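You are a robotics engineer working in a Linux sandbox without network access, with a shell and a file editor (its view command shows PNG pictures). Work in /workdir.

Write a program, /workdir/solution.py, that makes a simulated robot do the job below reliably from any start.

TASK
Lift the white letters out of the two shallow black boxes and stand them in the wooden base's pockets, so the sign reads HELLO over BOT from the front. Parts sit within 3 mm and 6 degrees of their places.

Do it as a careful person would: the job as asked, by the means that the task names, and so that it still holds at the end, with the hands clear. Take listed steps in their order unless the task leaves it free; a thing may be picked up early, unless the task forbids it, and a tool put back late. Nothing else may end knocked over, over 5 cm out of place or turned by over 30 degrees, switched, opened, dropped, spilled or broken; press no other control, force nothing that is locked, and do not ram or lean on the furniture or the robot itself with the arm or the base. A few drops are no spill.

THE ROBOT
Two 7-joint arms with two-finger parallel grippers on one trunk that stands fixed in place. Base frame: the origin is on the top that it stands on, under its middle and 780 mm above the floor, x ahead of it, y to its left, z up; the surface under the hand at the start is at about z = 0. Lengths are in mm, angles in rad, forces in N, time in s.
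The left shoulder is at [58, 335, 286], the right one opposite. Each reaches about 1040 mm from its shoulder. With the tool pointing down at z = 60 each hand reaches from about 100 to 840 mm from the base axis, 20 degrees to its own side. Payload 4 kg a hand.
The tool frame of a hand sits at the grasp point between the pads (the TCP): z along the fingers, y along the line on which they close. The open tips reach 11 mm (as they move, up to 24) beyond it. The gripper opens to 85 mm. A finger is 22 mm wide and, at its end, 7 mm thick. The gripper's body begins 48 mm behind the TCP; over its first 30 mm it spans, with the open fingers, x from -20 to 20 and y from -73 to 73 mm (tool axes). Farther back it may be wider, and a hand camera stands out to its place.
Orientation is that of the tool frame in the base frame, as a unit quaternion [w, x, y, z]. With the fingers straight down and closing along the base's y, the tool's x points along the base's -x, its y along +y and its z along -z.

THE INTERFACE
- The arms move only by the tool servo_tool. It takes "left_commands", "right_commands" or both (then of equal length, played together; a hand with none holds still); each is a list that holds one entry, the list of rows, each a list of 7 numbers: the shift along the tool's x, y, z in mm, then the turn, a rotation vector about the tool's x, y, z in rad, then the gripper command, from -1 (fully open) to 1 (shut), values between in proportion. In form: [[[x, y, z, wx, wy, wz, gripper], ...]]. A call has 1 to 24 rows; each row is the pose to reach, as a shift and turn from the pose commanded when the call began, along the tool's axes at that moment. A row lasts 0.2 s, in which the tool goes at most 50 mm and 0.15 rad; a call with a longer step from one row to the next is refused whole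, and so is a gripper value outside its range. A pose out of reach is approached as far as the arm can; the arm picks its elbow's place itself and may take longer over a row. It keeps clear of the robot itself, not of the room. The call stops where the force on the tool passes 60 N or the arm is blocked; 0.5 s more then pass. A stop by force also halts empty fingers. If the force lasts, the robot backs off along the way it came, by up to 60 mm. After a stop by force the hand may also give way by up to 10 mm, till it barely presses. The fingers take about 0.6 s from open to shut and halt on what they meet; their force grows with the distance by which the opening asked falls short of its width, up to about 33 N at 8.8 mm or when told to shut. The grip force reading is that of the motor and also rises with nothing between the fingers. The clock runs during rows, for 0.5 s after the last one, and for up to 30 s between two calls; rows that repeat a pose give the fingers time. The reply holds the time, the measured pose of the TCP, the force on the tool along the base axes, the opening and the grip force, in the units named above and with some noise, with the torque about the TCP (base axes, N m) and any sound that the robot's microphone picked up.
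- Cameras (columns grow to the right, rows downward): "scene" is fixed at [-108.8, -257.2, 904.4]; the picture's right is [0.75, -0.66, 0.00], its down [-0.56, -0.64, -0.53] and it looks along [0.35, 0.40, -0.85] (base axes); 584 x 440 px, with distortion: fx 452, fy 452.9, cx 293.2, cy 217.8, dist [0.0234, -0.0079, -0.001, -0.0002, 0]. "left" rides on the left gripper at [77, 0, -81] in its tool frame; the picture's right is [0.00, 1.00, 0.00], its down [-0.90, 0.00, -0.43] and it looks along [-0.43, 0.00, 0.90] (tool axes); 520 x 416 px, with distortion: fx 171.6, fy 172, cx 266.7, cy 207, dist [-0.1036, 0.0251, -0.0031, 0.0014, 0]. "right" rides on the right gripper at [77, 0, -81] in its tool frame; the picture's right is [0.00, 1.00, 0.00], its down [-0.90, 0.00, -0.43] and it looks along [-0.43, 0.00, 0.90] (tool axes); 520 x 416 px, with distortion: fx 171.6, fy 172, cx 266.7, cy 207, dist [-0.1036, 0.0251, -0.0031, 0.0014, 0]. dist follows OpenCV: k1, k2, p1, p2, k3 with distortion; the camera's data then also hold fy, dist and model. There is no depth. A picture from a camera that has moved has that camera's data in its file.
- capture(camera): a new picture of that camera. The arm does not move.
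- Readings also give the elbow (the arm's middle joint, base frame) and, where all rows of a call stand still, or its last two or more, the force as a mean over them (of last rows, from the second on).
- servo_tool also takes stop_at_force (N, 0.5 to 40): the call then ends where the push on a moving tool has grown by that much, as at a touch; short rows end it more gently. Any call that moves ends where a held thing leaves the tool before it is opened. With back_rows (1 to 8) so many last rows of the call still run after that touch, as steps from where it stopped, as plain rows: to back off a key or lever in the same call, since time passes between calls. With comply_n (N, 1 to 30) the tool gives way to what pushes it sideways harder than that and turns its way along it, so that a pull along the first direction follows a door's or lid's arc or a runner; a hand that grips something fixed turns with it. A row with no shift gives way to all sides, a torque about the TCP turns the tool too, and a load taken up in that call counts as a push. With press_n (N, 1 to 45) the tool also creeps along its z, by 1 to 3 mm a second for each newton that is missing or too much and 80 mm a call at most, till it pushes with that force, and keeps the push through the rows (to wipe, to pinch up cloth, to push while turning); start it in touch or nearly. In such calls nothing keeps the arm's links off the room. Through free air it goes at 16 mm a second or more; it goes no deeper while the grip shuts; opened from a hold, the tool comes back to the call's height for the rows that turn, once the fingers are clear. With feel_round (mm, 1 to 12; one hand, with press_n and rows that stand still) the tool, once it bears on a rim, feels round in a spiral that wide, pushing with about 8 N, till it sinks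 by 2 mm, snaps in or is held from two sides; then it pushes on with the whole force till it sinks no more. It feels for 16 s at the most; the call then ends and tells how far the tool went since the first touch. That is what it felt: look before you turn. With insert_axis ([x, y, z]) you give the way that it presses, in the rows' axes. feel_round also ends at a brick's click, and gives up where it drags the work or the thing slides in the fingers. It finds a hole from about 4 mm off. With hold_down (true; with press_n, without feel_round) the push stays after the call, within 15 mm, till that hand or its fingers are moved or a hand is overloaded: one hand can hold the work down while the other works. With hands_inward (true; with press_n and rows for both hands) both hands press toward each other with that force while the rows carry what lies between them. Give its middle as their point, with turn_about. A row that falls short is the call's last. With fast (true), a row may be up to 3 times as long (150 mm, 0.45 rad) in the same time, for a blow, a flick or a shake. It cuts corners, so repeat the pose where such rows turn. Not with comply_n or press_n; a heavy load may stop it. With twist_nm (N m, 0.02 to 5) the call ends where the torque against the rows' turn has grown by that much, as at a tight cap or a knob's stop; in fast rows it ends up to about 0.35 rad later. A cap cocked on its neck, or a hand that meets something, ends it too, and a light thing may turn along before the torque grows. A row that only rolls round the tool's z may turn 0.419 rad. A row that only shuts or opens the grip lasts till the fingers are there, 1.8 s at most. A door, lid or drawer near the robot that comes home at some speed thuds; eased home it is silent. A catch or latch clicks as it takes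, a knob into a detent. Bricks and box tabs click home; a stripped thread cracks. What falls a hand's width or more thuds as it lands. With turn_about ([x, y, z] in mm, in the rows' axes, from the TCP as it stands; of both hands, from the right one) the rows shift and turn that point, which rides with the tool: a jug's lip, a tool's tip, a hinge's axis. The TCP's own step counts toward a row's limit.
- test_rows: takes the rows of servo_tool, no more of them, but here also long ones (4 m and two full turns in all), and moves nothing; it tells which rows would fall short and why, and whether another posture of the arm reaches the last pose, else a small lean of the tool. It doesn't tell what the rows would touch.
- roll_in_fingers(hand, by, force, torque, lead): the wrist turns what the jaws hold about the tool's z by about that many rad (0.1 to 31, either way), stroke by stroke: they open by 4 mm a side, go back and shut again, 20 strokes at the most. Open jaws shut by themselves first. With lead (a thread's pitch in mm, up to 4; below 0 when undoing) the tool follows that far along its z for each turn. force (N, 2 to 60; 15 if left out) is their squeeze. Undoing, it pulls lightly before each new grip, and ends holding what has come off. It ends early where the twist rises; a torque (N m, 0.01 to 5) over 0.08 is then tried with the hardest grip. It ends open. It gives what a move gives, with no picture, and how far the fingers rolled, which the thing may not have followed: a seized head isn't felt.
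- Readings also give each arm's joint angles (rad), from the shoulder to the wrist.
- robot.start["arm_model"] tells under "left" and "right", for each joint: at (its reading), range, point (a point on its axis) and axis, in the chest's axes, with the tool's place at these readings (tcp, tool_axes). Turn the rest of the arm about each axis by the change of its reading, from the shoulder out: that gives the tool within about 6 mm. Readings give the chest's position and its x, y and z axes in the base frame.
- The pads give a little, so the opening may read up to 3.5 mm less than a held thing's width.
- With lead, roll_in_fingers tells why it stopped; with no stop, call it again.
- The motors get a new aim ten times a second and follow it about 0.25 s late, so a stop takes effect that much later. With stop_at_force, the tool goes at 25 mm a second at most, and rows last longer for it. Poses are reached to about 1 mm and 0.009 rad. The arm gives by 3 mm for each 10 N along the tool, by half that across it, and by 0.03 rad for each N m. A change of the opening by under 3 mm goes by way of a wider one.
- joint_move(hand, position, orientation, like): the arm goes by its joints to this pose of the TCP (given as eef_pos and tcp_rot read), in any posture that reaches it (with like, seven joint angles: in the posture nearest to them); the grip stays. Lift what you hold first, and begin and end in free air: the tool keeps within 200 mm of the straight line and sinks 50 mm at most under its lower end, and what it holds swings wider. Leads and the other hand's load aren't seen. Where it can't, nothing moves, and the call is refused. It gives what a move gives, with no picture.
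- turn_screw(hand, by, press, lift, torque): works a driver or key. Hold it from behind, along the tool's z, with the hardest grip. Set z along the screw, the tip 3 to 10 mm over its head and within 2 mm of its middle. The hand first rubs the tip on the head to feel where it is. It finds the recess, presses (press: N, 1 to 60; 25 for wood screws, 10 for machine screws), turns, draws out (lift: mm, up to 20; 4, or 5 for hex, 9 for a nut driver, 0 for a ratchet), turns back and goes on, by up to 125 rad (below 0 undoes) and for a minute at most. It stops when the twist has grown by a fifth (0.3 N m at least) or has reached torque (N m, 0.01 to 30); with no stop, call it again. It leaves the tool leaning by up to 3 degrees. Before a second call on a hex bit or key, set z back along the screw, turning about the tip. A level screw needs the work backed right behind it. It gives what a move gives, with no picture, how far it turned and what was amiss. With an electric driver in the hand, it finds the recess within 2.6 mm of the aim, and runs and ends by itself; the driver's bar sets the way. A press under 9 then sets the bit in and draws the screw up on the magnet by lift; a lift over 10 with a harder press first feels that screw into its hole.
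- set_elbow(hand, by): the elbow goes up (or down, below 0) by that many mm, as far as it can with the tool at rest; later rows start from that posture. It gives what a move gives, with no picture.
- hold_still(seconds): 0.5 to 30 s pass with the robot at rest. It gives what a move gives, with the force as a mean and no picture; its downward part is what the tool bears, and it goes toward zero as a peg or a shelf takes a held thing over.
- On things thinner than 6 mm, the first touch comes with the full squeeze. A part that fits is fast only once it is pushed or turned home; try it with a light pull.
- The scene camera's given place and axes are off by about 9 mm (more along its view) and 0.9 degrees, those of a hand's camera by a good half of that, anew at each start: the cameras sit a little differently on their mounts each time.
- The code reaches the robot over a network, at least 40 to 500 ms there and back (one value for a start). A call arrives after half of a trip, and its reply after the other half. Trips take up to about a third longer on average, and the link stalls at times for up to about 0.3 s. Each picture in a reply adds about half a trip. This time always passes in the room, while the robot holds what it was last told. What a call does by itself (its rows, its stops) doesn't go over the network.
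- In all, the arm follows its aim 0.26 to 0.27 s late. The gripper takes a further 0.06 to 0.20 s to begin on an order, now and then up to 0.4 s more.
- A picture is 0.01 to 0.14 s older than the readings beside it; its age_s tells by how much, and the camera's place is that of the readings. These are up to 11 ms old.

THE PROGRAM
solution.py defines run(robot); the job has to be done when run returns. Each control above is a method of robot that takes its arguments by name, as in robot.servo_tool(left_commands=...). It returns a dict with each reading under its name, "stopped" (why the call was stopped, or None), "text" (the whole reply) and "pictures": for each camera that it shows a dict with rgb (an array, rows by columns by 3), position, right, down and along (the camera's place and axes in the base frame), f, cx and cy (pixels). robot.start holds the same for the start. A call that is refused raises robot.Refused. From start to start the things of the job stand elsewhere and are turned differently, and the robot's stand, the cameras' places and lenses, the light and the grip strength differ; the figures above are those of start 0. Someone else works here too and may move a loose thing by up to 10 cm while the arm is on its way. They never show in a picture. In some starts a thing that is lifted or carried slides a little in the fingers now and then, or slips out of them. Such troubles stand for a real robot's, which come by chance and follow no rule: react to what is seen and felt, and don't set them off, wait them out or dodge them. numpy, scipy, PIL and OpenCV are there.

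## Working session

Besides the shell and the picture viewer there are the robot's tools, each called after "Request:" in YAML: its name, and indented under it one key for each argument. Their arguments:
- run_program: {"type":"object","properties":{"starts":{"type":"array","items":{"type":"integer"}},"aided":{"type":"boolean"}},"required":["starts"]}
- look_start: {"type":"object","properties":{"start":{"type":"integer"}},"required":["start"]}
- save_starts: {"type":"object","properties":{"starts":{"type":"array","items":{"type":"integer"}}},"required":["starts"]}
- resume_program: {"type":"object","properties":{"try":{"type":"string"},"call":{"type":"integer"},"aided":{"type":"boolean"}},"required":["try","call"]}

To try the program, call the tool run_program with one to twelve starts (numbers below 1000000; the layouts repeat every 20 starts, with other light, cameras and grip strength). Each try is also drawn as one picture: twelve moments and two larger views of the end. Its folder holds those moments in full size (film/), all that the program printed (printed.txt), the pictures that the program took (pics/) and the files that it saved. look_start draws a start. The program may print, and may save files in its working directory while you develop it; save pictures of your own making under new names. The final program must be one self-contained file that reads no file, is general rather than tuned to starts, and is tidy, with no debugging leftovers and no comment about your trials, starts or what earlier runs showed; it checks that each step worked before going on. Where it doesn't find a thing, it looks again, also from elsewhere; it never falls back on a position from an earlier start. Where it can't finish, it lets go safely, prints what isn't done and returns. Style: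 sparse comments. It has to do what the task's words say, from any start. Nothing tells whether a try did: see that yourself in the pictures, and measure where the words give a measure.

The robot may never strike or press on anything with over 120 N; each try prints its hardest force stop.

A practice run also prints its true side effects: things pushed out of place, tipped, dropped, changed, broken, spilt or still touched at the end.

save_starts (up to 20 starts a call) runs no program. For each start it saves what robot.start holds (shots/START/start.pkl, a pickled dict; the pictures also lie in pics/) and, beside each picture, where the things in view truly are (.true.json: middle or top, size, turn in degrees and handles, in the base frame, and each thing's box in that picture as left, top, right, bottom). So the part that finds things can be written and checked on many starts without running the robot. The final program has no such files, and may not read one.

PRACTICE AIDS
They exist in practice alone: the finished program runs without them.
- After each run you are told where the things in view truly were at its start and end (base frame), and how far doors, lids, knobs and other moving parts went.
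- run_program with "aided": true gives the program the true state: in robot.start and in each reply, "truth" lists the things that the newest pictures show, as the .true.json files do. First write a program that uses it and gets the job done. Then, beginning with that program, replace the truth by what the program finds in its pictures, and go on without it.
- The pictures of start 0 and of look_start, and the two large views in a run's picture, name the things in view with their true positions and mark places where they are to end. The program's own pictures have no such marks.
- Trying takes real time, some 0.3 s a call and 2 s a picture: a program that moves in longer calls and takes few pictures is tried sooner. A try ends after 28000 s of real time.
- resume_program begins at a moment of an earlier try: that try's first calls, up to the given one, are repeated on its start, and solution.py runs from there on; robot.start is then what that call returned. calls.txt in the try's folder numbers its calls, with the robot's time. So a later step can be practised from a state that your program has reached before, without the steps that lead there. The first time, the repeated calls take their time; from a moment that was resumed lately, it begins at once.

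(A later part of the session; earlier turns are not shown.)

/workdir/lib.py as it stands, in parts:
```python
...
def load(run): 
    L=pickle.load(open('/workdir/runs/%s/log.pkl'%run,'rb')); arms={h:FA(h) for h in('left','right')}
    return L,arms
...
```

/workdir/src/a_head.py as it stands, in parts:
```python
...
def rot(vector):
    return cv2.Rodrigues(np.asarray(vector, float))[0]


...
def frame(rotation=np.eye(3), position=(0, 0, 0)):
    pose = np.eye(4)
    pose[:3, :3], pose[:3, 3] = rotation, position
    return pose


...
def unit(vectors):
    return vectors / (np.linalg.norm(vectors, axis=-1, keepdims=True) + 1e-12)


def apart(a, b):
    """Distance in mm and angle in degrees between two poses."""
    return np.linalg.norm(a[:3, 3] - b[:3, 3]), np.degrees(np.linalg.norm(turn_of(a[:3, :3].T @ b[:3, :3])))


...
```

```bash
cd /workdir && grep -n -B4 -A4 feel_down runs/008_start20*/trace.txt | cut -c1-420 | head -120
```

```text
runs/008_start203/trace.txt-82-97 t290 l servo_tool<move<travel<put [357.8 145.1 152.3] w34 F[-0.2  0.2 -0.1] J[ 0.8  0.5 -0.   1.9  0.3  1.1  0.6] ["left joints allow a turn about the tool's z of: [3.316, -5.236]"]
runs/008_start203/trace.txt-83-   hold [ 1.2  0.  14.8] 0.4
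runs/008_start203/trace.txt-84-99 t294 l servo_tool<creep<insert<put [356.1 144.8 126.6] w34 F[-0.1  0.4 -0.5] J[ 0.8  0.5 -0.   1.9  0.3  1.   0.6] ["left joints allow a turn about the tool's z of: [3.491, -5.236]"]
runs/008_start203/trace.txt-85-100 t295 l servo_tool<creep<insert<put [356.5 144.6 122.2] w34 F[-0.1 -0.4 -0.2] J[ 0.8  0.5 -0.   1.9  0.3  1.   0.6] ["left joints allow a turn about the tool's z of: [3.491, -5.236]", "stopped in row 5 (left hand): the force on the tool changed by as much as was asked; the commanded pose now lies on the row's line, as far along as the tool got"]
runs/008_start203/trace.txt:86:101 t313 l servo_tool<feel_down<insert<put [356.4 146.2 115.9] w34 F[9.6 2.1 5.5] J[ 0.8  0.5 -0.   1.9  0.3  1.   0.5] ["left joints allow a turn about the tool's z of: [3.491, -5.236]", 'the left tool went since the first touch: [-0.4, 1.5, 0.2]']
runs/008_start203/trace.txt-87-   hold [ 1.2  0.  14.8] 1.4
runs/008_start203/trace.txt-88-103 t317 l servo_tool<grip<let_go<put [356.5 146.3 115.9] w41 F[-0.2 -0.1 -0.2] J[ 0.8  0.5 -0.   1.9  0.3  1.   0.6] ["left joints allow a turn about the tool's z of: [3.491, -5.236]"]
runs/008_start203/trace.txt-89-104 t319 l servo_tool<move<let_go<put [350.9 146.  171.9] w41 F[-0.7 -0.4 -0.3] J[ 0.8  0.4 -0.   1.9  0.3  1.1  0.6] ["left joints allow a turn about the tool's z of: [3.316, -5.236]"]
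runs/008_start203/trace.txt-90-   recheck E [359.3 150.4  99.9] None True
--
runs/008_start203/trace.txt-147-163 t450 l servo_tool<move<travel<put [356.2  86.2 145.1] w34 F[ 0.2 -0.4 -1.3] J[ 0.6  0.4 -0.1  2.   0.1  0.8  0.8] ["left joints allow a turn about the tool's z of: [3.316, -5.061]"]
runs/008_start203/trace.txt-148-   hold [ 5.9 -0.1 10.7] 1.3
runs/008_start203/trace.txt-149-165 t454 l servo_tool<creep<insert<put [356.3  86.3 123.3] w34 F[-0.5  0.3 -1. ] J[ 0.6  0.4 -0.1  2.   0.   0.7  0.9] ["left joints allow a turn about the tool's z of: [3.316, -5.061]"]
runs/008_start203/trace.txt-150-166 t456 l servo_tool<creep<insert<put [356.4  86.3 117.5] w34 F[-1.   0.6  0.3] J[ 0.6  0.4 -0.1  2.   0.   0.7  0.9] ["left joints allow a turn about the tool's z of: [3.316, -5.061]", "stopped in row 4 (left hand): the force on the tool changed by as much as was asked; the commanded pose now lies on the row's line, as far along as the tool got"]
runs/008_start203/trace.txt:151:167 t460 l servo_tool<feel_down<insert<put [356.8  87.3 110.1] w34 F[0.1 0.  1. ] J[ 0.6  0.5 -0.1  2.   0.   0.6  0.9] ["left joints allow a turn about the tool's z of: [3.316, -5.061]", 'the left tool went since the first touch: [0.5, 0.8, -7.1]', 'stopped in row 3 (left hand): it sank and bears again, or is held from two sides; the commanded pose is now the measured one']
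runs/008_start203/trace.txt-152-   hold [ 5.9 -0.1 10.7] 0.5
runs/008_start203/trace.txt-153-169 t463 l servo_tool<grip<let_go<put [356.8  87.4 110.1] w41 F[ 0.2  0.5 -0.4] J[ 0.6  0.4 -0.1  2.   0.   0.6  0.9] ["left joints allow a turn about the tool's z of: [3.316, -5.061]"]
runs/008_start203/trace.txt-154-170 t465 l servo_tool<move<let_go<put [357.4  86.9 170. ] w41 F[ 0.  -0.6 -0.2] J[ 0.5  0.3 -0.2  1.9  0.   0.8  0.9] ["left joints allow a turn about the tool's z of: [3.316, -5.236]"]
runs/008_start203/trace.txt-155-   recheck L [357.   80.6 100.3] 2 True
--
runs/008_start207/trace.txt-139-155 t400 l servo_tool<move<travel<put [354.8 138.9 146.6] w34 F[-0.1 -0.3 -1.2] J[ 0.4  0.3 -0.2  2.1  0.1  0.8  0.9] ["left joints allow a turn about the tool's z of: [3.491, -5.411]"]
runs/008_start207/trace.txt-140-   hold [7.9 0.  7.6] 0.1
runs/008_start207/trace.txt-141-157 t404 l servo_tool<creep<insert<put [356.4 137.9 119.4] w34 F[ 0.3 -0.3  0.8] J[ 0.4  0.4 -0.2  2.1  0.1  0.7  0.9] ["left joints allow a turn about the tool's z of: [3.316, -5.236]"]
runs/008_start207/trace.txt-142-158 t405 l servo_tool<creep<insert<put [355.6 137.7 115.6] w34 F[-0.7  0.7  1.2] J[ 0.5  0.4 -0.2  2.1  0.1  0.7  0.9] ["left joints allow a turn about the tool's z of: [3.316, -5.236]", "stopped in row 4 (left hand): the force on the tool changed by as much as was asked; the commanded pose now lies on the row's line, as far along as the tool got"]
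runs/008_start207/trace.txt:143:159 t409 l servo_tool<feel_down<insert<put [355.4 139.3 108.2] w34 F[-0.1  0.9  0.7] J[ 0.5  0.4 -0.1  2.1  0.1  0.6  0.9] ["left joints allow a turn about the tool's z of: [3.316, -5.236]", 'the left tool went since the first touch: [0.2, 1.2, -7.2]', 'stopped in row 3 (left hand): it sank and bears again, or is held from two sides; the commanded pose is now the measured one']
runs/008_start207/trace.txt-144-   hold [7.9 0.  7.6] 1.0
runs/008_start207/trace.txt-145-161 t411 l servo_tool<grip<let_go<put [355.5 139.1 108.2] w40 F[ 0.4 -0.3  0. ] J[ 0.5  0.4 -0.1  2.1  0.1  0.6  0.9] ["left joints allow a turn about the tool's z of: [3.316, -5.236]"]
runs/008_start207/trace.txt-146-162 t413 l servo_tool<move<let_go<put [355.5 139.1 169.3] w40 F[-0.8 -0.4 -0.3] J[ 0.4  0.3 -0.2  2.   0.1  0.8  0.9] ["left joints allow a turn about the tool's z of: [3.491, -5.411]"]
runs/008_start207/trace.txt-147-   recheck L [355.1 130.4 100.2] 2 True
--
runs/008_start207/trace.txt-214-229 t607 l servo_tool<move<travel<put [355.4 279.3 145.6] w34 F[-0.2 -0.3 -0.3] J[-0.1  0.3 -0.4  2.2  0.2  0.7  1.2] ["left joints allow a turn about the tool's z of: [3.142, -6.109]"]
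runs/008_start207/trace.txt-215-   hold [12.2  0.   6.6] 0.2
runs/008_start207/trace.txt-216-231 t610 l servo_tool<creep<insert<put [356.5 281.3 119.2] w34 F[-0.5 -1.2 -1.3] J[-0.1  0.3 -0.4  2.2  0.2  0.6  1.2] ["left joints allow a turn about the tool's z of: [3.142, -5.934]"]
runs/008_start207/trace.txt-217-232 t612 l servo_tool<creep<insert<put [356.9 280.3 113.5] w34 F[ 0.2  0.9 -0.3] J[-0.1  0.3 -0.4  2.2  0.2  0.6  1.2] ["left joints allow a turn about the tool's z of: [3.142, -5.934]", "stopped in row 4 (left hand): the force on the tool changed by as much as was asked; the commanded pose now lies on the row's line, as far along as the tool got"]
runs/008_start207/trace.txt:218:233 t630 l servo_tool<feel_down<insert<put [356.9 281.  107.1] w34 F[-1.6  0.5  2.2] J[-0.1  0.4 -0.4  2.2  0.2  0.6  1.2] ["left joints allow a turn about the tool's z of: [3.142, -5.934]", 'the left tool went since the first touch: [0.2, 0.6, 0.1]']
runs/008_start207/trace.txt-219-   hold [12.2  0.   6.6] 0.4
runs/008_start207/trace.txt-220-235 t632 l servo_tool<grip<let_go<put [357.5 279.9 106.1] w41 F[-0.2  0.1  0. ] J[-0.1  0.4 -0.4  2.2  0.3  0.6  1.2] ["left joints allow a turn about the tool's z of: [3.142, -5.934]"]
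runs/008_start207/trace.txt-221-236 t634 l servo_tool<move<let_go<put [358.4 280.8 171.2] w41 F[ 0.   0.1 -0.9] J[-0.2  0.2 -0.4  2.1  0.1  0.8  1.3] ["left joints allow a turn about the tool's z of: [3.142, -6.109]"]
runs/008_start207/trace.txt-222-   recheck H [356.3 268.4 100.5] 0 True
--
runs/008_start207/trace.txt-544-477 t1258 l servo_tool<move<travel<put [271.1 201.9 120.5] w34 F[-0.9  0.1 -0.1] J[ 0.6  0.2  0.1  2.4 -0.   0.6  1.1] ["left joints allow a turn about the tool's z of: [3.84, -5.934]"]
runs/008_start207/trace.txt-545-   hold [ 2.7  0.  37.3] 0.2
runs/008_start207/trace.txt-546-479 t1261 l servo_tool<creep<insert<put [273.3 201.1  97.5] w34 F[-0.2 -0.3  0.1] J[ 0.6  0.3  0.1  2.4 -0.   0.5  1.1] ["left joints allow a turn about the tool's z of: [3.84, -5.934]"]
runs/008_start207/trace.txt-547-480 t1262 l servo_tool<creep<insert<put [272.7 202.   90.8] w34 F[-1.3 -0.1  0.7] J[ 0.6  0.3  0.1  2.4 -0.   0.4  1.1] ["left joints allow a turn about the tool's z of: [3.84, -5.934]", "stopped in row 4 (left hand): the force on the tool changed by as much as was asked; the commanded pose now lies on the row's line, as far along as the tool got"]
runs/008_start207/trace.txt:548:481 t1280 l servo_tool<feel_down<insert<put [268.9 205.2  84.3] w34 F[ 7.7 -5.1  7.2] J[ 0.6  0.3  0.   2.5 -0.   0.3  1. ] ["left joints allow a turn about the tool's z of: [3.84, -5.934]", 'the left tool went since the first touch: [-3.7, 2.5, 0.8]']
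runs/008_start207/trace.txt-549-   hold [ 2.7  0.  37.3] 2.2
runs/008_start207/trace.txt-550-483 t1284 l servo_tool<grip<let_go<put [269.2 205.   84.4] w41 F[-0.1  0.3 -0.6] J[ 0.6  0.3  0.   2.5 -0.   0.3  1. ] ["left joints allow a turn about the tool's z of: [3.84, -5.934]"]
runs/008_start207/trace.txt-551-484 t1286 l servo_tool<move<let_go<put [260.2 209.1 167.7] w41 F[ 0.5 -0.6 -0.7] J[0.6 0.  0.  2.3 0.  0.7 1. ] ["left joints allow a turn about the tool's z of: [1.92, -4.014]"]
runs/008_start207/trace.txt-552-   recheck B [272.3 201.2  43.9] None True
```

```bash
cd /workdir && sed -n 1,110p runs/008_start207/trace.txt | cut -c1-260
```

```text
1 t1 l servo_tool<move<overview<survey [409.4 210.5 381.7] w85 F[-0.6  0.2 -0.5] J[-0.1  0.2 -0.5  1.5  0.1  1.5  2.7] ["left joints allow a turn about the tool's z of: [0.349, -5.934]"]
2 t3 r servo_tool<move<overview<survey [ 439.3 -141.2  380.6] w85 F[-0.4  0.4  0. ] J[ 0.   0.3 -0.7  1.3  0.2  1.6  2.5] ["right joints allow a turn about the tool's z of: [5.76, -1.222]"]
3 t13 l joint_move<swing<overview<survey [259.6 230.  340.2] w85 F[ 0.8 -0.2  0.8] J[ 0.5 -0.2 -0.   1.9  0.   1.4 -0.5] 
5 t22 r joint_move<swing<overview<survey [ 260. -230.  340.] w85 F[0.3 0.5 0.4] J[ 0.4 -0.2 -0.   1.9  0.   1.4 -0.5] 
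7 t31 l servo_tool<move<travel<park<use [260.5 329.4 319.7] w85 F[0.2 0.1 0.4] J[ 0.3 -0.3  0.3  2.   0.1  1.4 -0.1] ["left joints allow a turn about the tool's z of: [4.712, -4.712]"]
8 t36 l servo_tool<move<park<use<look [ 24.2 526.6 340.3] w85 F[-0.4  0.1  1.1] J[-0.4 -0.5  0.7  2.   0.3  1.6 -0.7] ["left joints allow a turn about the tool's z of: [2.094, -2.967]"]
9 t39 r servo_tool<move<travel<look<look_round [ 346.  -211.5  195.6] w85 F[-0.3  0.7  0. ] J[ 0.3  0.2  0.1  2.1 -0.2  1.  -1. ] ["right joints allow a turn about the tool's z of: [2.094, -5.76]"]
11 t43 r servo_tool<move<travel<look<look_round [ 354.5 -188.8  195.4] w85 F[ 0.7 -0.1  0. ] J[ 0.3  0.3 -0.2  1.9  0.   1.1 -0.1] ["right joints allow a turn about the tool's z of: [4.363, -4.363]"]
13 t47 r servo_tool<move<travel<look<look_round [ 329.2 -177.3  195.3] w85 F[ 0.4 -0.3  0.8] J[ 0.3  0.2 -0.4  2.   0.3  1.   0.9] ["right joints allow a turn about the tool's z of: [4.189, -3.316]"]
15 t52 r servo_tool<move<travel<look<survey [294.  127.3 181.2] w85 F[ 0.3 -0.4  0.5] J[ 1.   0.6 -0.1  1.5  0.1  1.1 -1.1] ["right joints allow a turn about the tool's z of: [2.793, -4.887]"]
17 t56 r servo_tool<move<travel<look<survey [320.3 100.5 180.7] w85 F[ 0.6 -0.5  0.3] J[ 0.7  0.6 -0.5  1.5  0.3  1.1  0.3] ["right joints allow a turn about the tool's z of: [4.363, -3.316]"]
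19 t60 r servo_tool<move<travel<look<survey [344.5 113.5 182.1] w85 F[-0.1  0.   0.3] J[ 0.6  0.7 -0.7  1.4  0.5  1.2  1.2] ["right joints allow a turn about the tool's z of: [5.411, -2.094]"]
20 t62 r joint_move<swing<straighten<travel<look<survey [344.1 113.7 182.1] w85 F[ 0.2 -0.4  0.1] J[ 1.   0.6  0.   1.4 -0.   1.1  1.6] 
22 t68 r servo_tool<move<travel<park<use [ 268.4 -291.1  309.6] w85 F[-1.   0.3  0.5] J[ 0.8 -0.3  0.4  2.1  0.1  1.3 -0.2] ["right joints allow a turn about the tool's z of: [3.142, -4.712]"]
23 t70 r servo_tool<move<travel<park<use [ 258.3 -330.2  318.9] w85 F[ 1.   0.2 -0.4] J[ 0.7 -0.3  0.5  2.   0.1  1.4 -0.3] ["right joints allow a turn about the tool's z of: [3.142, -4.538]"]
24 t72 r joint_move<swing<straighten<travel<park<use<look [ 258.2 -330.   318.5] w85 F[-0.4  0.9  0.5] J[ 0.  -0.3  0.   2.   0.   1.4  0. ] 
25 t77 r servo_tool<move<park<use<look [  24.6 -526.8  340.5] w85 F[ 0.2  0.  -0.8] J[-0.7 -0.4  0.6  2.   0.2  1.5 -0.4] ["right joints allow a turn about the tool's z of: [2.967, -4.712]"]
26 t82 l servo_tool<move<use<look<look_round [258.9 329.2 320.1] w85 F[ 1.  -0.3 -0.1] J[ 0.3 -0.3  0.2  2.   0.1  1.4 -0.1] ["left joints allow a turn about the tool's z of: [4.712, -4.712]"]
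27 t87 l servo_tool<move<travel<look<look_round [302.6 499.9 195.3] w85 F[ 0.6  0.1 -0.5] J[-0.2  0.2  0.7  2.1 -0.3  1.  -0.9] ["left joints allow a turn about the tool's z of: [4.014, -3.316]"]
28 t90 l joint_move<swing<straighten<travel<look<look_round<survey [302.5 500.4 195.3] w85 F[-0.5 -0.3 -1.6] J[-0.8  0.2  0.   2.1 -0.2  1.  -1. ] 
30 t94 l servo_tool<move<travel<look<look_round [325.3 490.3 195.7] w85 F[-0.2  0.3  0.9] J[-0.7  0.3 -0.2  1.9  0.1  1.1 -0.1] ["left joints allow a turn about the tool's z of: [4.363, -4.363]"]
32 t98 l servo_tool<move<travel<look<look_round [320.8 466.4 195.7] w85 F[-0.4  0.4  0.3] J[-0.7  0.2 -0.5  2.1  0.3  1.   0.9] ["left joints allow a turn about the tool's z of: [3.316, -4.189]"]
34 t101 l servo_tool<move<travel<look<survey [293.3 126.  182.5] w85 F[ 1.5 -0.8 -0.7] J[ 0.4  0.2 -0.4  2.1  0.1  0.9 -0.8] ["left joints allow a turn about the tool's z of: [5.236, -2.443]"]
36 t106 l servo_tool<move<travel<look<survey [320.1 154.7 181.1] w85 F[ 0.  -1.3  0.5] J[ 0.1  0.2 -0.6  2.1  0.2  0.9  0.8] ["left joints allow a turn about the tool's z of: [3.491, -4.014]"]
37 t108 l joint_move<swing<straighten<travel<look<survey [320.3 155.2 181.1] w85 F[-0.6  0.  -0.2] J[ 0.6  0.2 -0.   2.1  0.   0.8  1. ] 
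39 t111 l servo_tool<move<travel<look<survey [344.1 139.7 181.1] w85 F[-0.1 -0.1  0.5] J[ 0.4  0.3 -0.2  2.   0.1  0.9  1.9] ["left joints allow a turn about the tool's z of: [2.443, -6.283]"]
   found [('H', array([ 368.5, -230.1,   65.8]), np.float64(0.75), 0), ('O', array([ 363.3, -141.7,   66.6]), np.float64(0.81), 0), ('L', array([ 283.9, -161.3,   66.5]), np.float64(0.73), 1), ('B', array([ 304. , -244.2,   65.8]), np.float64(0.66), 1), ('T', 
   found [('H', array([ 368.5, -230.1,   65.8]), np.float64(0.75), 0), ('O', array([ 363.3, -141.7,   66.6]), np.float64(0.81), 0), ('L', array([ 283.9, -161.3,   66.5]), np.float64(0.73), 1), ('B', array([ 304. , -244.2,   65.8]), np.float64(0.66), 1), ('T', 
   == left O [277.8 429.3  66.2] -> 6 [272.2 130.6  46. ] grasp [-0.  0. 14.] 34 lean 0.0
41 t147 l servo_tool<move<travel<pick [312.9 278.  162.8] w45 F[ 0.2 -0.9 -0.4] J[ 0.4  0.1  0.2  2.3 -0.   0.7  0.2] ["left joints allow a turn about the tool's z of: [2.793, -5.061]"]
42 t152 l servo_tool<move<travel<pick [278.1 426.  141.3] w45 F[ 0.5  0.  -0.3] J[ 0.2  0.1  0.7  2.4 -0.2  0.6 -1.4] ["left joints allow a turn about the tool's z of: [4.712, -3.316]"]
43 t153 l servo_tool<move<travel<pick [278.3 429.2 140.1] w45 F[0.2 0.  0.1] J[ 0.2  0.1  0.7  2.4 -0.1  0.6 -1.4] ["left joints allow a turn about the tool's z of: [4.712, -3.316]"]
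44 t156 l joint_move<swing<straighten<travel<pick [278.6 429.2 140.3] w45 F[-0.5 -0.2  0.6] J[-0.4  0.1  0.   2.4  0.   0.6 -1.6] 
45 t157 l servo_tool<move<travel<pick [277.4 430.2 134.9] w45 F[ 0.   0.2 -1.6] J[-0.4  0.1  0.   2.4 -0.   0.6 -1.6] ["left joints allow a turn about the tool's z of: [6.283, -1.571]"]
47 t161 l servo_tool<creep<pick [278.5 428.   82. ] w45 F[-0.4  0.1 -0.9] J[-0.4  0.3  0.   2.5 -0.   0.4 -1.6] ["left joints allow a turn about the tool's z of: [6.283, -3.316]"]
49 t163 l servo_tool<grip<pick [278.6 428.   82. ] w34 F[-0.6  0.3  0.1] J[-0.4  0.3  0.   2.5 -0.   0.4 -1.6] ["left joints allow a turn about the tool's z of: [6.283, -3.316]"]
50 t165 l servo_tool<move<travel [278.1 427.1 180. ] w34 F[ 0.3 -0.4  0.9] J[-0.4  0.   0.1  2.3 -0.   0.8 -1.6] ["left joints allow a turn about the tool's z of: [4.538, -1.396]"]
51 t166 l servo_tool<move<travel [279.5 428.5 142.6] w34 F[-2.1  0.1 -0.9] J[-0.4  0.1  0.1  2.4 -0.   0.6 -1.6] ["left joints allow a turn about the tool's z of: [6.283, -1.571]"]
   hold [ 0.3  0.  15. ] 0.2
53 t171 l servo_tool<move<travel<put [274.3 246.2 181.8] w34 F[-1.  -1.4 -0.5] J[ 0.1  0.  -0.3  2.3  0.   0.8 -0.2] ["left joints allow a turn about the tool's z of: [3.142, -2.793]"]
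54 t175 l servo_tool<move<travel<put [272.1 132.6 180. ] w34 F[ 0.2 -0.4  0.2] J[ 0.2  0.2 -0.6  2.2  0.2  0.8  0.6] ["left joints allow a turn about the tool's z of: [3.84, -3.84]"]
55 t178 l joint_move<swing<straighten<travel<put [272.1 132.8 179.5] w34 F[0.4 0.3 0.3] J[ 0.7  0.1 -0.   2.2  0.   0.8  0.8] 
56 t179 l servo_tool<move<travel<put [271.2 128.9  99.1] w34 F[-0.5  0.  -0.6] J[ 0.7  0.3 -0.   2.3  0.   0.5  0.8] ["left joints allow a turn about the tool's z of: [3.665, -5.236]"]
   hold [ 0.3  0.  15. ] 0.1
58 t182 l servo_tool<creep<insert<put [273.3 133.   74.4] w34 F[ 0.8 -0.2  0.2] J[ 0.7  0.4 -0.   2.3  0.   0.4  0.8] ["left joints allow a turn about the tool's z of: [3.491, -5.236]"]
59 t184 l servo_tool<creep<insert<put [272.4 130.7  61.8] w34 F[0.7 0.8 1. ] J[ 0.7  0.4 -0.   2.3  0.1  0.4  0.8] ["left joints allow a turn about the tool's z of: [3.491, -5.236]", "stopped in row 6 (left hand): the force on the tool changed by as much as wa
   hold [ 0.3  0.  15. ] 0.3
61 t186 l servo_tool<grip<let_go<put [272.2 130.4  61.7] w41 F[-0.1 -0.3  0. ] J[ 0.7  0.4 -0.   2.3  0.1  0.4  0.8] ["left joints allow a turn about the tool's z of: [3.491, -5.236]"]
62 t187 l servo_tool<move<let_go<put [271.8 129.9 117. ] w41 F[-0.2  0.1  0.4] J[ 0.7  0.3 -0.1  2.3  0.   0.6  0.8] ["left joints allow a turn about the tool's z of: [3.84, -5.411]"]
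   recheck O [272.  131.   46.3] 6 True
   == right O [ 363.3 -141.7   66.6] -> 4 [354.3  -7.4  99.9] grasp [-0.  0. 14.] 34 lean 0.0
64 t197 l servo_tool<move<travel<park<use [260.6 330.7 318.5] w41 F[0.2 0.1 0.2] J[ 0.3 -0.3  0.2  2.   0.1  1.4 -0.1] ["left joints allow a turn about the tool's z of: [4.712, -4.712]"]
65 t202 l servo_tool<move<park<use<pick [ 25.6 527.3 339.8] w85 F[-0.1 -0.3  0.1] J[-0.5 -0.5  0.7  2.   0.3  1.5 -0.6] ["left joints allow a turn about the tool's z of: [2.269, -2.967]"]
66 t207 r servo_tool<move<use<pick [ 258.9 -330.2  318. ] w85 F[ 0.2 -0.1  0. ] J[-0.  -0.3 -0.   2.   0.   1.4  0. ] ["right joints allow a turn about the tool's z of: [4.712, -4.712]"]
67 t210 r servo_tool<move<travel<pick [ 363.6 -140.3  143.3] w45 F[-0.2 -0.5 -0.1] J[ 0.3  0.4 -0.3  2.   0.1  0.8 -0.5] ["right joints allow a turn about the tool's z of: [4.014, -4.712]"]
68 t211 r servo_tool<move<travel<pick [ 363.2 -142.   135.5] w45 F[ 1.1 -0.3 -0.2] J[ 0.3  0.4 -0.3  2.   0.1  0.7 -0.5] ["right joints allow a turn about the tool's z of: [4.014, -4.712]"]
70 t216 r servo_tool<creep<pick [ 363.7 -141.1   80.2] w45 F[-0.6 -1.1 -0.2] J[ 0.4  0.5 -0.2  2.1  0.2  0.5 -0.5] ["right joints allow a turn about the tool's z of: [3.84, -4.538]"]
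72 t217 r servo_tool<grip<pick [ 363.9 -141.    80.5] w34 F[-0.7  0.5  0.6] J[ 0.4  0.5 -0.2  2.1  0.2  0.5 -0.5] ["right joints allow a turn about the tool's z of: [3.84, -4.538]"]
73 t219 r servo_tool<move<travel [ 364.2 -141.8  180.4] w34 F[-0.1 -0.2  0.3] J[ 0.3  0.3 -0.3  2.   0.1  0.9 -0.5] ["right joints allow a turn about the tool's z of: [4.014, -4.712]"]
74 t221 r servo_tool<move<travel [ 364.3 -140.7  139.4] w34 F[ 0.2 -0.3 -0.4] J[ 0.3  0.4 -0.3  2.   0.1  0.7 -0.5] ["right joints allow a turn about the tool's z of: [4.014, -4.712]"]
   hold [-0.6  0.  13.6] 0.3
76 t225 r servo_tool<move<travel<put [352.9  -7.6 181.4] w34 F[-0.7 -0.8 -0.5] J[ 0.4  0.5 -0.6  1.7  0.3  1.   0.4] ["right joints allow a turn about the tool's z of: [4.887, -3.316]"]
77 t227 r joint_move<swing<straighten<travel<put [353.   -7.9 181.6] w34 F[-0.5  0.5 -0.3] J[ 0.8  0.4 -0.   1.7  0.   1.   0.7] 
78 t228 r servo_tool<move<travel<put [354.5  -6.1 151.5] w34 F[-0.1 -0.1  0.2] J[ 0.8  0.5 -0.   1.8  0.   0.9  0.7] ["right joints allow a turn about the tool's z of: [4.887, -3.316]"]
   hold [-0.6  0.  13.6] 0.1
80 t231 r servo_tool<creep<insert<put [353.4  -7.4 126.6] w34 F[ 0.   0.4 -1. ] J[ 0.8  0.5 -0.   1.8  0.   0.8  0.7] ["right joints allow a turn about the tool's z of: [4.887, -3.316]"]
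81 t233 r servo_tool<creep<insert<put [355.3  -6.3 114.4] w34 F[ 0.4 -0.3  0. ] J[ 0.8  0.5 -0.   1.8  0.   0.8  0.7] ["right joints allow a turn about the tool's z of: [4.887, -3.316]", "stopped in row 6 (right hand): the force on the tool changed by as much 
   hold [-0.6  0.  13.6] 0.3
83 t235 r servo_tool<grip<let_go<put [355.5  -7.2 114.7] w41 F[1.1 0.1 0.4] J[ 0.8  0.5 -0.   1.8  0.   0.8  0.7] ["right joints allow a turn about the tool's z of: [4.887, -3.316]"]
84 t236 r servo_tool<move<let_go<put [354.2  -6.9 169.2] w41 F[-0.2  0.3  0. ] J[ 0.8  0.4 -0.1  1.8  0.   0.9  0.7] ["right joints allow a turn about the tool's z of: [4.887, -3.316]"]
   recheck O [355.1  -6.9 101.1] None True
86 t238 r servo_tool<move<free_hand [355.1  -6.9 169.8] w41 F[-0.5  0.9 -1.1] J[ 0.8  0.4 -0.1  1.8  0.   0.9  0.7] ["right joints allow a turn about the tool's z of: [4.887, -3.316]"]
   review [354.2  -6.9 169.2]
87 t243 r servo_tool<move<travel<look<look_round [370.8 -17.7 195.9] w85 F[ 0.5 -0.8  0.1] J[ 1.   0.5  0.4  1.7 -0.4  1.1 -0.9] ["right joints allow a turn about the tool's z of: [2.793, -5.411]"]
88 t244 r servo_tool<move<travel<look<look_round [371.9 -17.9 196. ] w85 F[-0.5 -0.1  0.3] J[ 1.   0.5  0.4  1.7 -0.4  1.1 -0.9] ["right joints allow a turn about the tool's z of: [2.793, -5.411]"]
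90 t248 r servo_tool<move<travel<look<look_round [366.7   8.9 195.8] w85 F[ 0.   0.3 -1.1] J[ 0.9  0.6  0.1  1.5 -0.1  1.3  0.1] ["right joints allow a turn about the tool's z of: [4.014, -4.014]"]
92 t252 r servo_tool<move<travel<look<look_round [342.6   9.5 195.3] w85 F[ 0.3 -0.3 -0.5] J[ 0.9  0.5 -0.2  1.6  0.3  1.1  1.1] ["right joints allow a turn about the tool's z of: [5.411, -2.793]"]
   recheck O [354.8  -6.8 100. ] 4 True
   found [('H', array([ 368.5, -230.1,   65.8]), np.float64(0.75), 0), ('L', array([ 283.9, -161.3,   66.5]), np.float64(0.73), 1), ('B', array([ 304. , -244.2,   65.8]), np.float64(0.66), 1), ('T', array([ 368.5, -230. ,   66.3]), np.float64(0.5), 1), ('E', a
   == right B [ 304.  -244.2   65.8] -> 5 [272.7 199.2  46.1] grasp [-2.  0. 34.] 34 lean 1.0
94 t264 r servo_tool<move<travel<pick [ 304.5 -243.7  173.4] w45 F[-0.1 -0.5 -0.2] J[ 0.3  0.1 -0.   2.3  0.   0.8  1.5] ["right joints allow a turn about the tool's z of: [4.538, -1.571]"]
95 t265 r servo_tool<move<travel<pick [ 303.4 -240.2  135. ] w45 F[-1.1  0.3 -0.5] J[ 0.3  0.2 -0.   2.3  0.   0.6  1.5] ["right joints allow a turn about the tool's z of: [6.283, -3.316]"]
97 t268 r servo_tool<creep<pick [ 303.5 -244.2  101.5] w45 F[ 1.   0.  -0.3] J[ 0.3  0.3 -0.   2.4  0.   0.5  1.5] ["right joints allow a turn about the tool's z of: [6.283, -3.316]"]
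99 t270 r servo_tool<grip<pick [ 303.6 -244.1  101.7] w34 F[-0.3  0.   0.7] J[ 0.3  0.3 -0.   2.4  0.   0.5  1.5] ["right joints allow a turn about the tool's z of: [6.283, -3.316]"]
100 t272 r servo_tool<move<travel [ 304.3 -243.9  236. ] w34 F[ 1.1  0.2 -1.1] J[ 0.3 -0.  -0.   2.1  0.   1.   1.5] ["right joints allow a turn about the tool's z of: [4.538, -1.571]"]
101 t274 r servo_tool<move<travel [ 303.6 -244.5  161.1] w34 F[ 0.3 -0.3  0. ] J[ 0.3  0.1 -0.   2.3  0.   0.7  1.5] ["right joints allow a turn about the tool's z of: [4.712, -1.571]"]
   hold [-0.7  0.  36. ] 0.2
103 t280 r servo_tool<move<travel<put [272.2 197.4 235.3] w34 F[-0.4  0.2 -0.4] J[ 1.1  0.7 -0.2  1.1  0.1  1.4  0.3] ["right joints allow a turn about the tool's z of: [3.84, -3.142]"]
104 t281 r servo_tool<move<travel<put [273.  199.3 236. ] w34 F[ 0.7 -0.3 -1.7] J[ 1.1  0.7 -0.2  1.1  0.1  1.4  0.3] ["right joints allow a turn about the tool's z of: [3.84, -3.142]"]
105 t283 r servo_tool<move<travel<put [273.  198.5 121.8] w34 F[-0.1 -0.2 -0.6] J[ 1.1  0.8 -0.2  1.3  0.1  1.1  0.3] ["right joints allow a turn about the tool's z of: [4.014, -3.316]"]
   hold [-0.7  0.  36. ] 0.3
107 t286 r servo_tool<creep<insert<put [272.9 201.1  92.8] w34 F[-0.4 -0.2 -0.6] J[ 1.1  0.8 -0.2  1.3  0.1  1.   0.3] ["right joints allow a turn about the tool's z of: [4.014, -3.316]"]
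108 t288 r servo_tool<creep<insert<put [272.3 200.8  81.8] w34 F[-0.1  0.5  0. ] J[ 1.1  0.8 -0.2  1.3  0.1  1.   0.3] ["right joints allow a turn about the tool's z of: [4.014, -3.316]", "stopped in row 7 (right hand): the force on the tool changed by as much
   hold [-0.7  0.  36. ] 0.4
110 t290 r servo_tool<grip<let_go<put [272.3 200.8  81.7] w41 F[-0.1 -0.1 -0.4] J[ 1.1  0.8 -0.2  1.3  0.1  1.   0.3] ["right joints allow a turn about the tool's z of: [4.014, -3.316]"]
111 t291 r servo_tool<move<let_go<put [273.2 200.7 117.7] w41 F[0.2 0.1 0. ] J[ 1.1  0.8 -0.2  1.3  0.1  1.1  0.3] ["right joints allow a turn about the tool's z of: [4.014, -3.316]"]
   recheck B [271.1 202.1  47. ] None True
113 t293 r servo_tool<move<free_hand [273.  200.7 117.4] w41 F[ 0.1 -0.8 -0.2] J[ 1.1  0.8 -0.2  1.3  0.1  1.1  0.3] ["right joints allow a turn about the tool's z of: [4.014, -3.316]"]
   review [273.2 200.7 117.7]
114 t298 r servo_tool<move<travel<park<use [ 258.3 -328.9  321. ] w41 F[ 0.4  0.6 -0.1] J[ 0.5 -0.3  0.4  2.   0.1  1.4 -0.2] ["right joints allow a turn about the tool's z of: [3.142, -4.712]"]
115 t300 r joint_move<swing<straighten<travel<park<use<look [ 258.  -328.6  320.8] w41 F[-0.2  0.5 -0.2] J[ 0.  -0.3  0.   2.   0.   1.4 -0. ] 
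116 t305 r servo_tool<move<park<use<look [  24.5 -527.2  339.5] w85 F[-0.3 -0.1  0.8] J[-0.7 -0.4  0.6  2.   0.2  1.5 -0.4] ["right joints allow a turn about the tool's z of: [2.967, -4.712]"]
117 t310 l servo_tool<move<use<look<look_round [260.6 330.5 319.8] w85 F[ 0.  -0.9 -0.1] J[ 0.3 -0.3  0.2  2.   0.1  1.4 -0.1] ["left joints allow a turn about the tool's z of: [4.712, -4.712]"]
118 t314 l servo_tool<move<travel<look<look_round [276.2 220.7 195.3] w85 F[ 0.5  0.  -0.8] J[ 0.2 -0.  -0.   2.3 -0.2  0.9 -1.5] ["left joints allow a turn about the tool's z of: [4.538, -1.571]"]
120 t318 l servo_tool<move<travel<look<look_round [293.3 199.3 195.7] w85 F[-0.3 -0.2 -1.3] J[ 0.3  0.2 -0.2  2.1 -0.   1.  -0.4] ["left joints allow a turn about the tool's z of: [5.061, -2.793]"]
122 t322 l servo_tool<move<travel<look<look_round [276.9 181.3 196.2] w85 F[-0.3  0.5  0. ] J[ 0.3  0.2 -0.4  2.1  0.2  1.   0.5] ["left joints allow a turn about the tool's z of: [3.84, -3.665]"]
   recheck O [271.6 131.1  46.1] 6 True
   recheck B [272.  199.9  46.1] 5 True
   found [('H', array([ 368.5, -230.1,   65.8]), np.float64(0.75), 0), ('L', array([ 283.9, -161.3,   66.5]), np.float64(0.73), 1), ('T', array([ 368.5, -230. ,   66.3]), np.float64(0.5), 1), ('E', array([243.1, 507.9,  66.2]), np.float64(0.71), 1), ('L', arra
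   == left E [243.1 507.9  66.2] -> 1 [356.  198.9 100.1] grasp [-2.  0. 10.] 34 lean 1.0
```

```bash
cd /workdir && cat > sw.py <<'EOF'
from lib import *
import re
s=pickle.load(open('/workdir/shots/7/start.pkl','rb'))
def fk(name,q):
    m=s['arm_model'][name]; P=frame(np.array(s['chest axes']).T,s['chest position'])
    for p,a,at,x in zip(np.array(m['point']),unit(np.array(m['axis'])),m['at'],q):
        R=rot((x-at)*a); P=P@frame(R,p-R@p)
    return P@frame(np.array(m['tool_axes']).T,m['tcp'])
out=[]
for run in ['008_start200','008_start203','008_start207']:
    last={}
    for line in open('runs/%s/trace.txt'%run):
        m=re.match(r'\d+ t\d+ (\w) (\S+) .*J\[([^\]]*)\]',line)
        if not m: continue
        h='left' if m[1]=='l' else 'right'; q=np.array(m[3].split(),float)
        if 'straighten' in m[2]:
            q0=last[h]; A,B=fk(h,q0),fk(h,q); M=fk(h,(q0+q)/2); d=M[:3,3]-(A[:3,3]+B[:3,3])/2
            out.append((np.abs(q-q0).max(),*d,apart(M,A)[1]))
        last[h]=q
o=np.array(out); print(len(o)); print(o[np.argsort(o[:,3])][:8]); print(o[np.argsort(-o[:,3])][:3]); print(np.abs(o).max(0))
EOF
python sw.py
```

```text
50
[[  1.8  -42.82 -21.5  -59.22   7.91]
 [  0.9   -5.08   5.44 -12.01   5.39]
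 [  0.7   -7.48  -6.38 -12.01   2.7 ]
 [  0.8   -5.29   6.44 -12.     4.22]
 [  0.7   -4.07  -9.03 -11.69   5.54]
 [  0.7   -3.83  -4.82 -11.29   3.89]
 [  0.8   -5.68   5.85 -10.48   5.1 ]
 [  1.    -3.25   8.76  -8.86   4.56]]
[[  1.4  -16.71  -3.4   17.98   5.06]
 [  0.7   -0.98  -1.21   2.55   2.81]
 [  0.7   -0.98  -1.21   2.55   2.31]]
[ 1.8  42.82 21.5  59.22  7.91]
```

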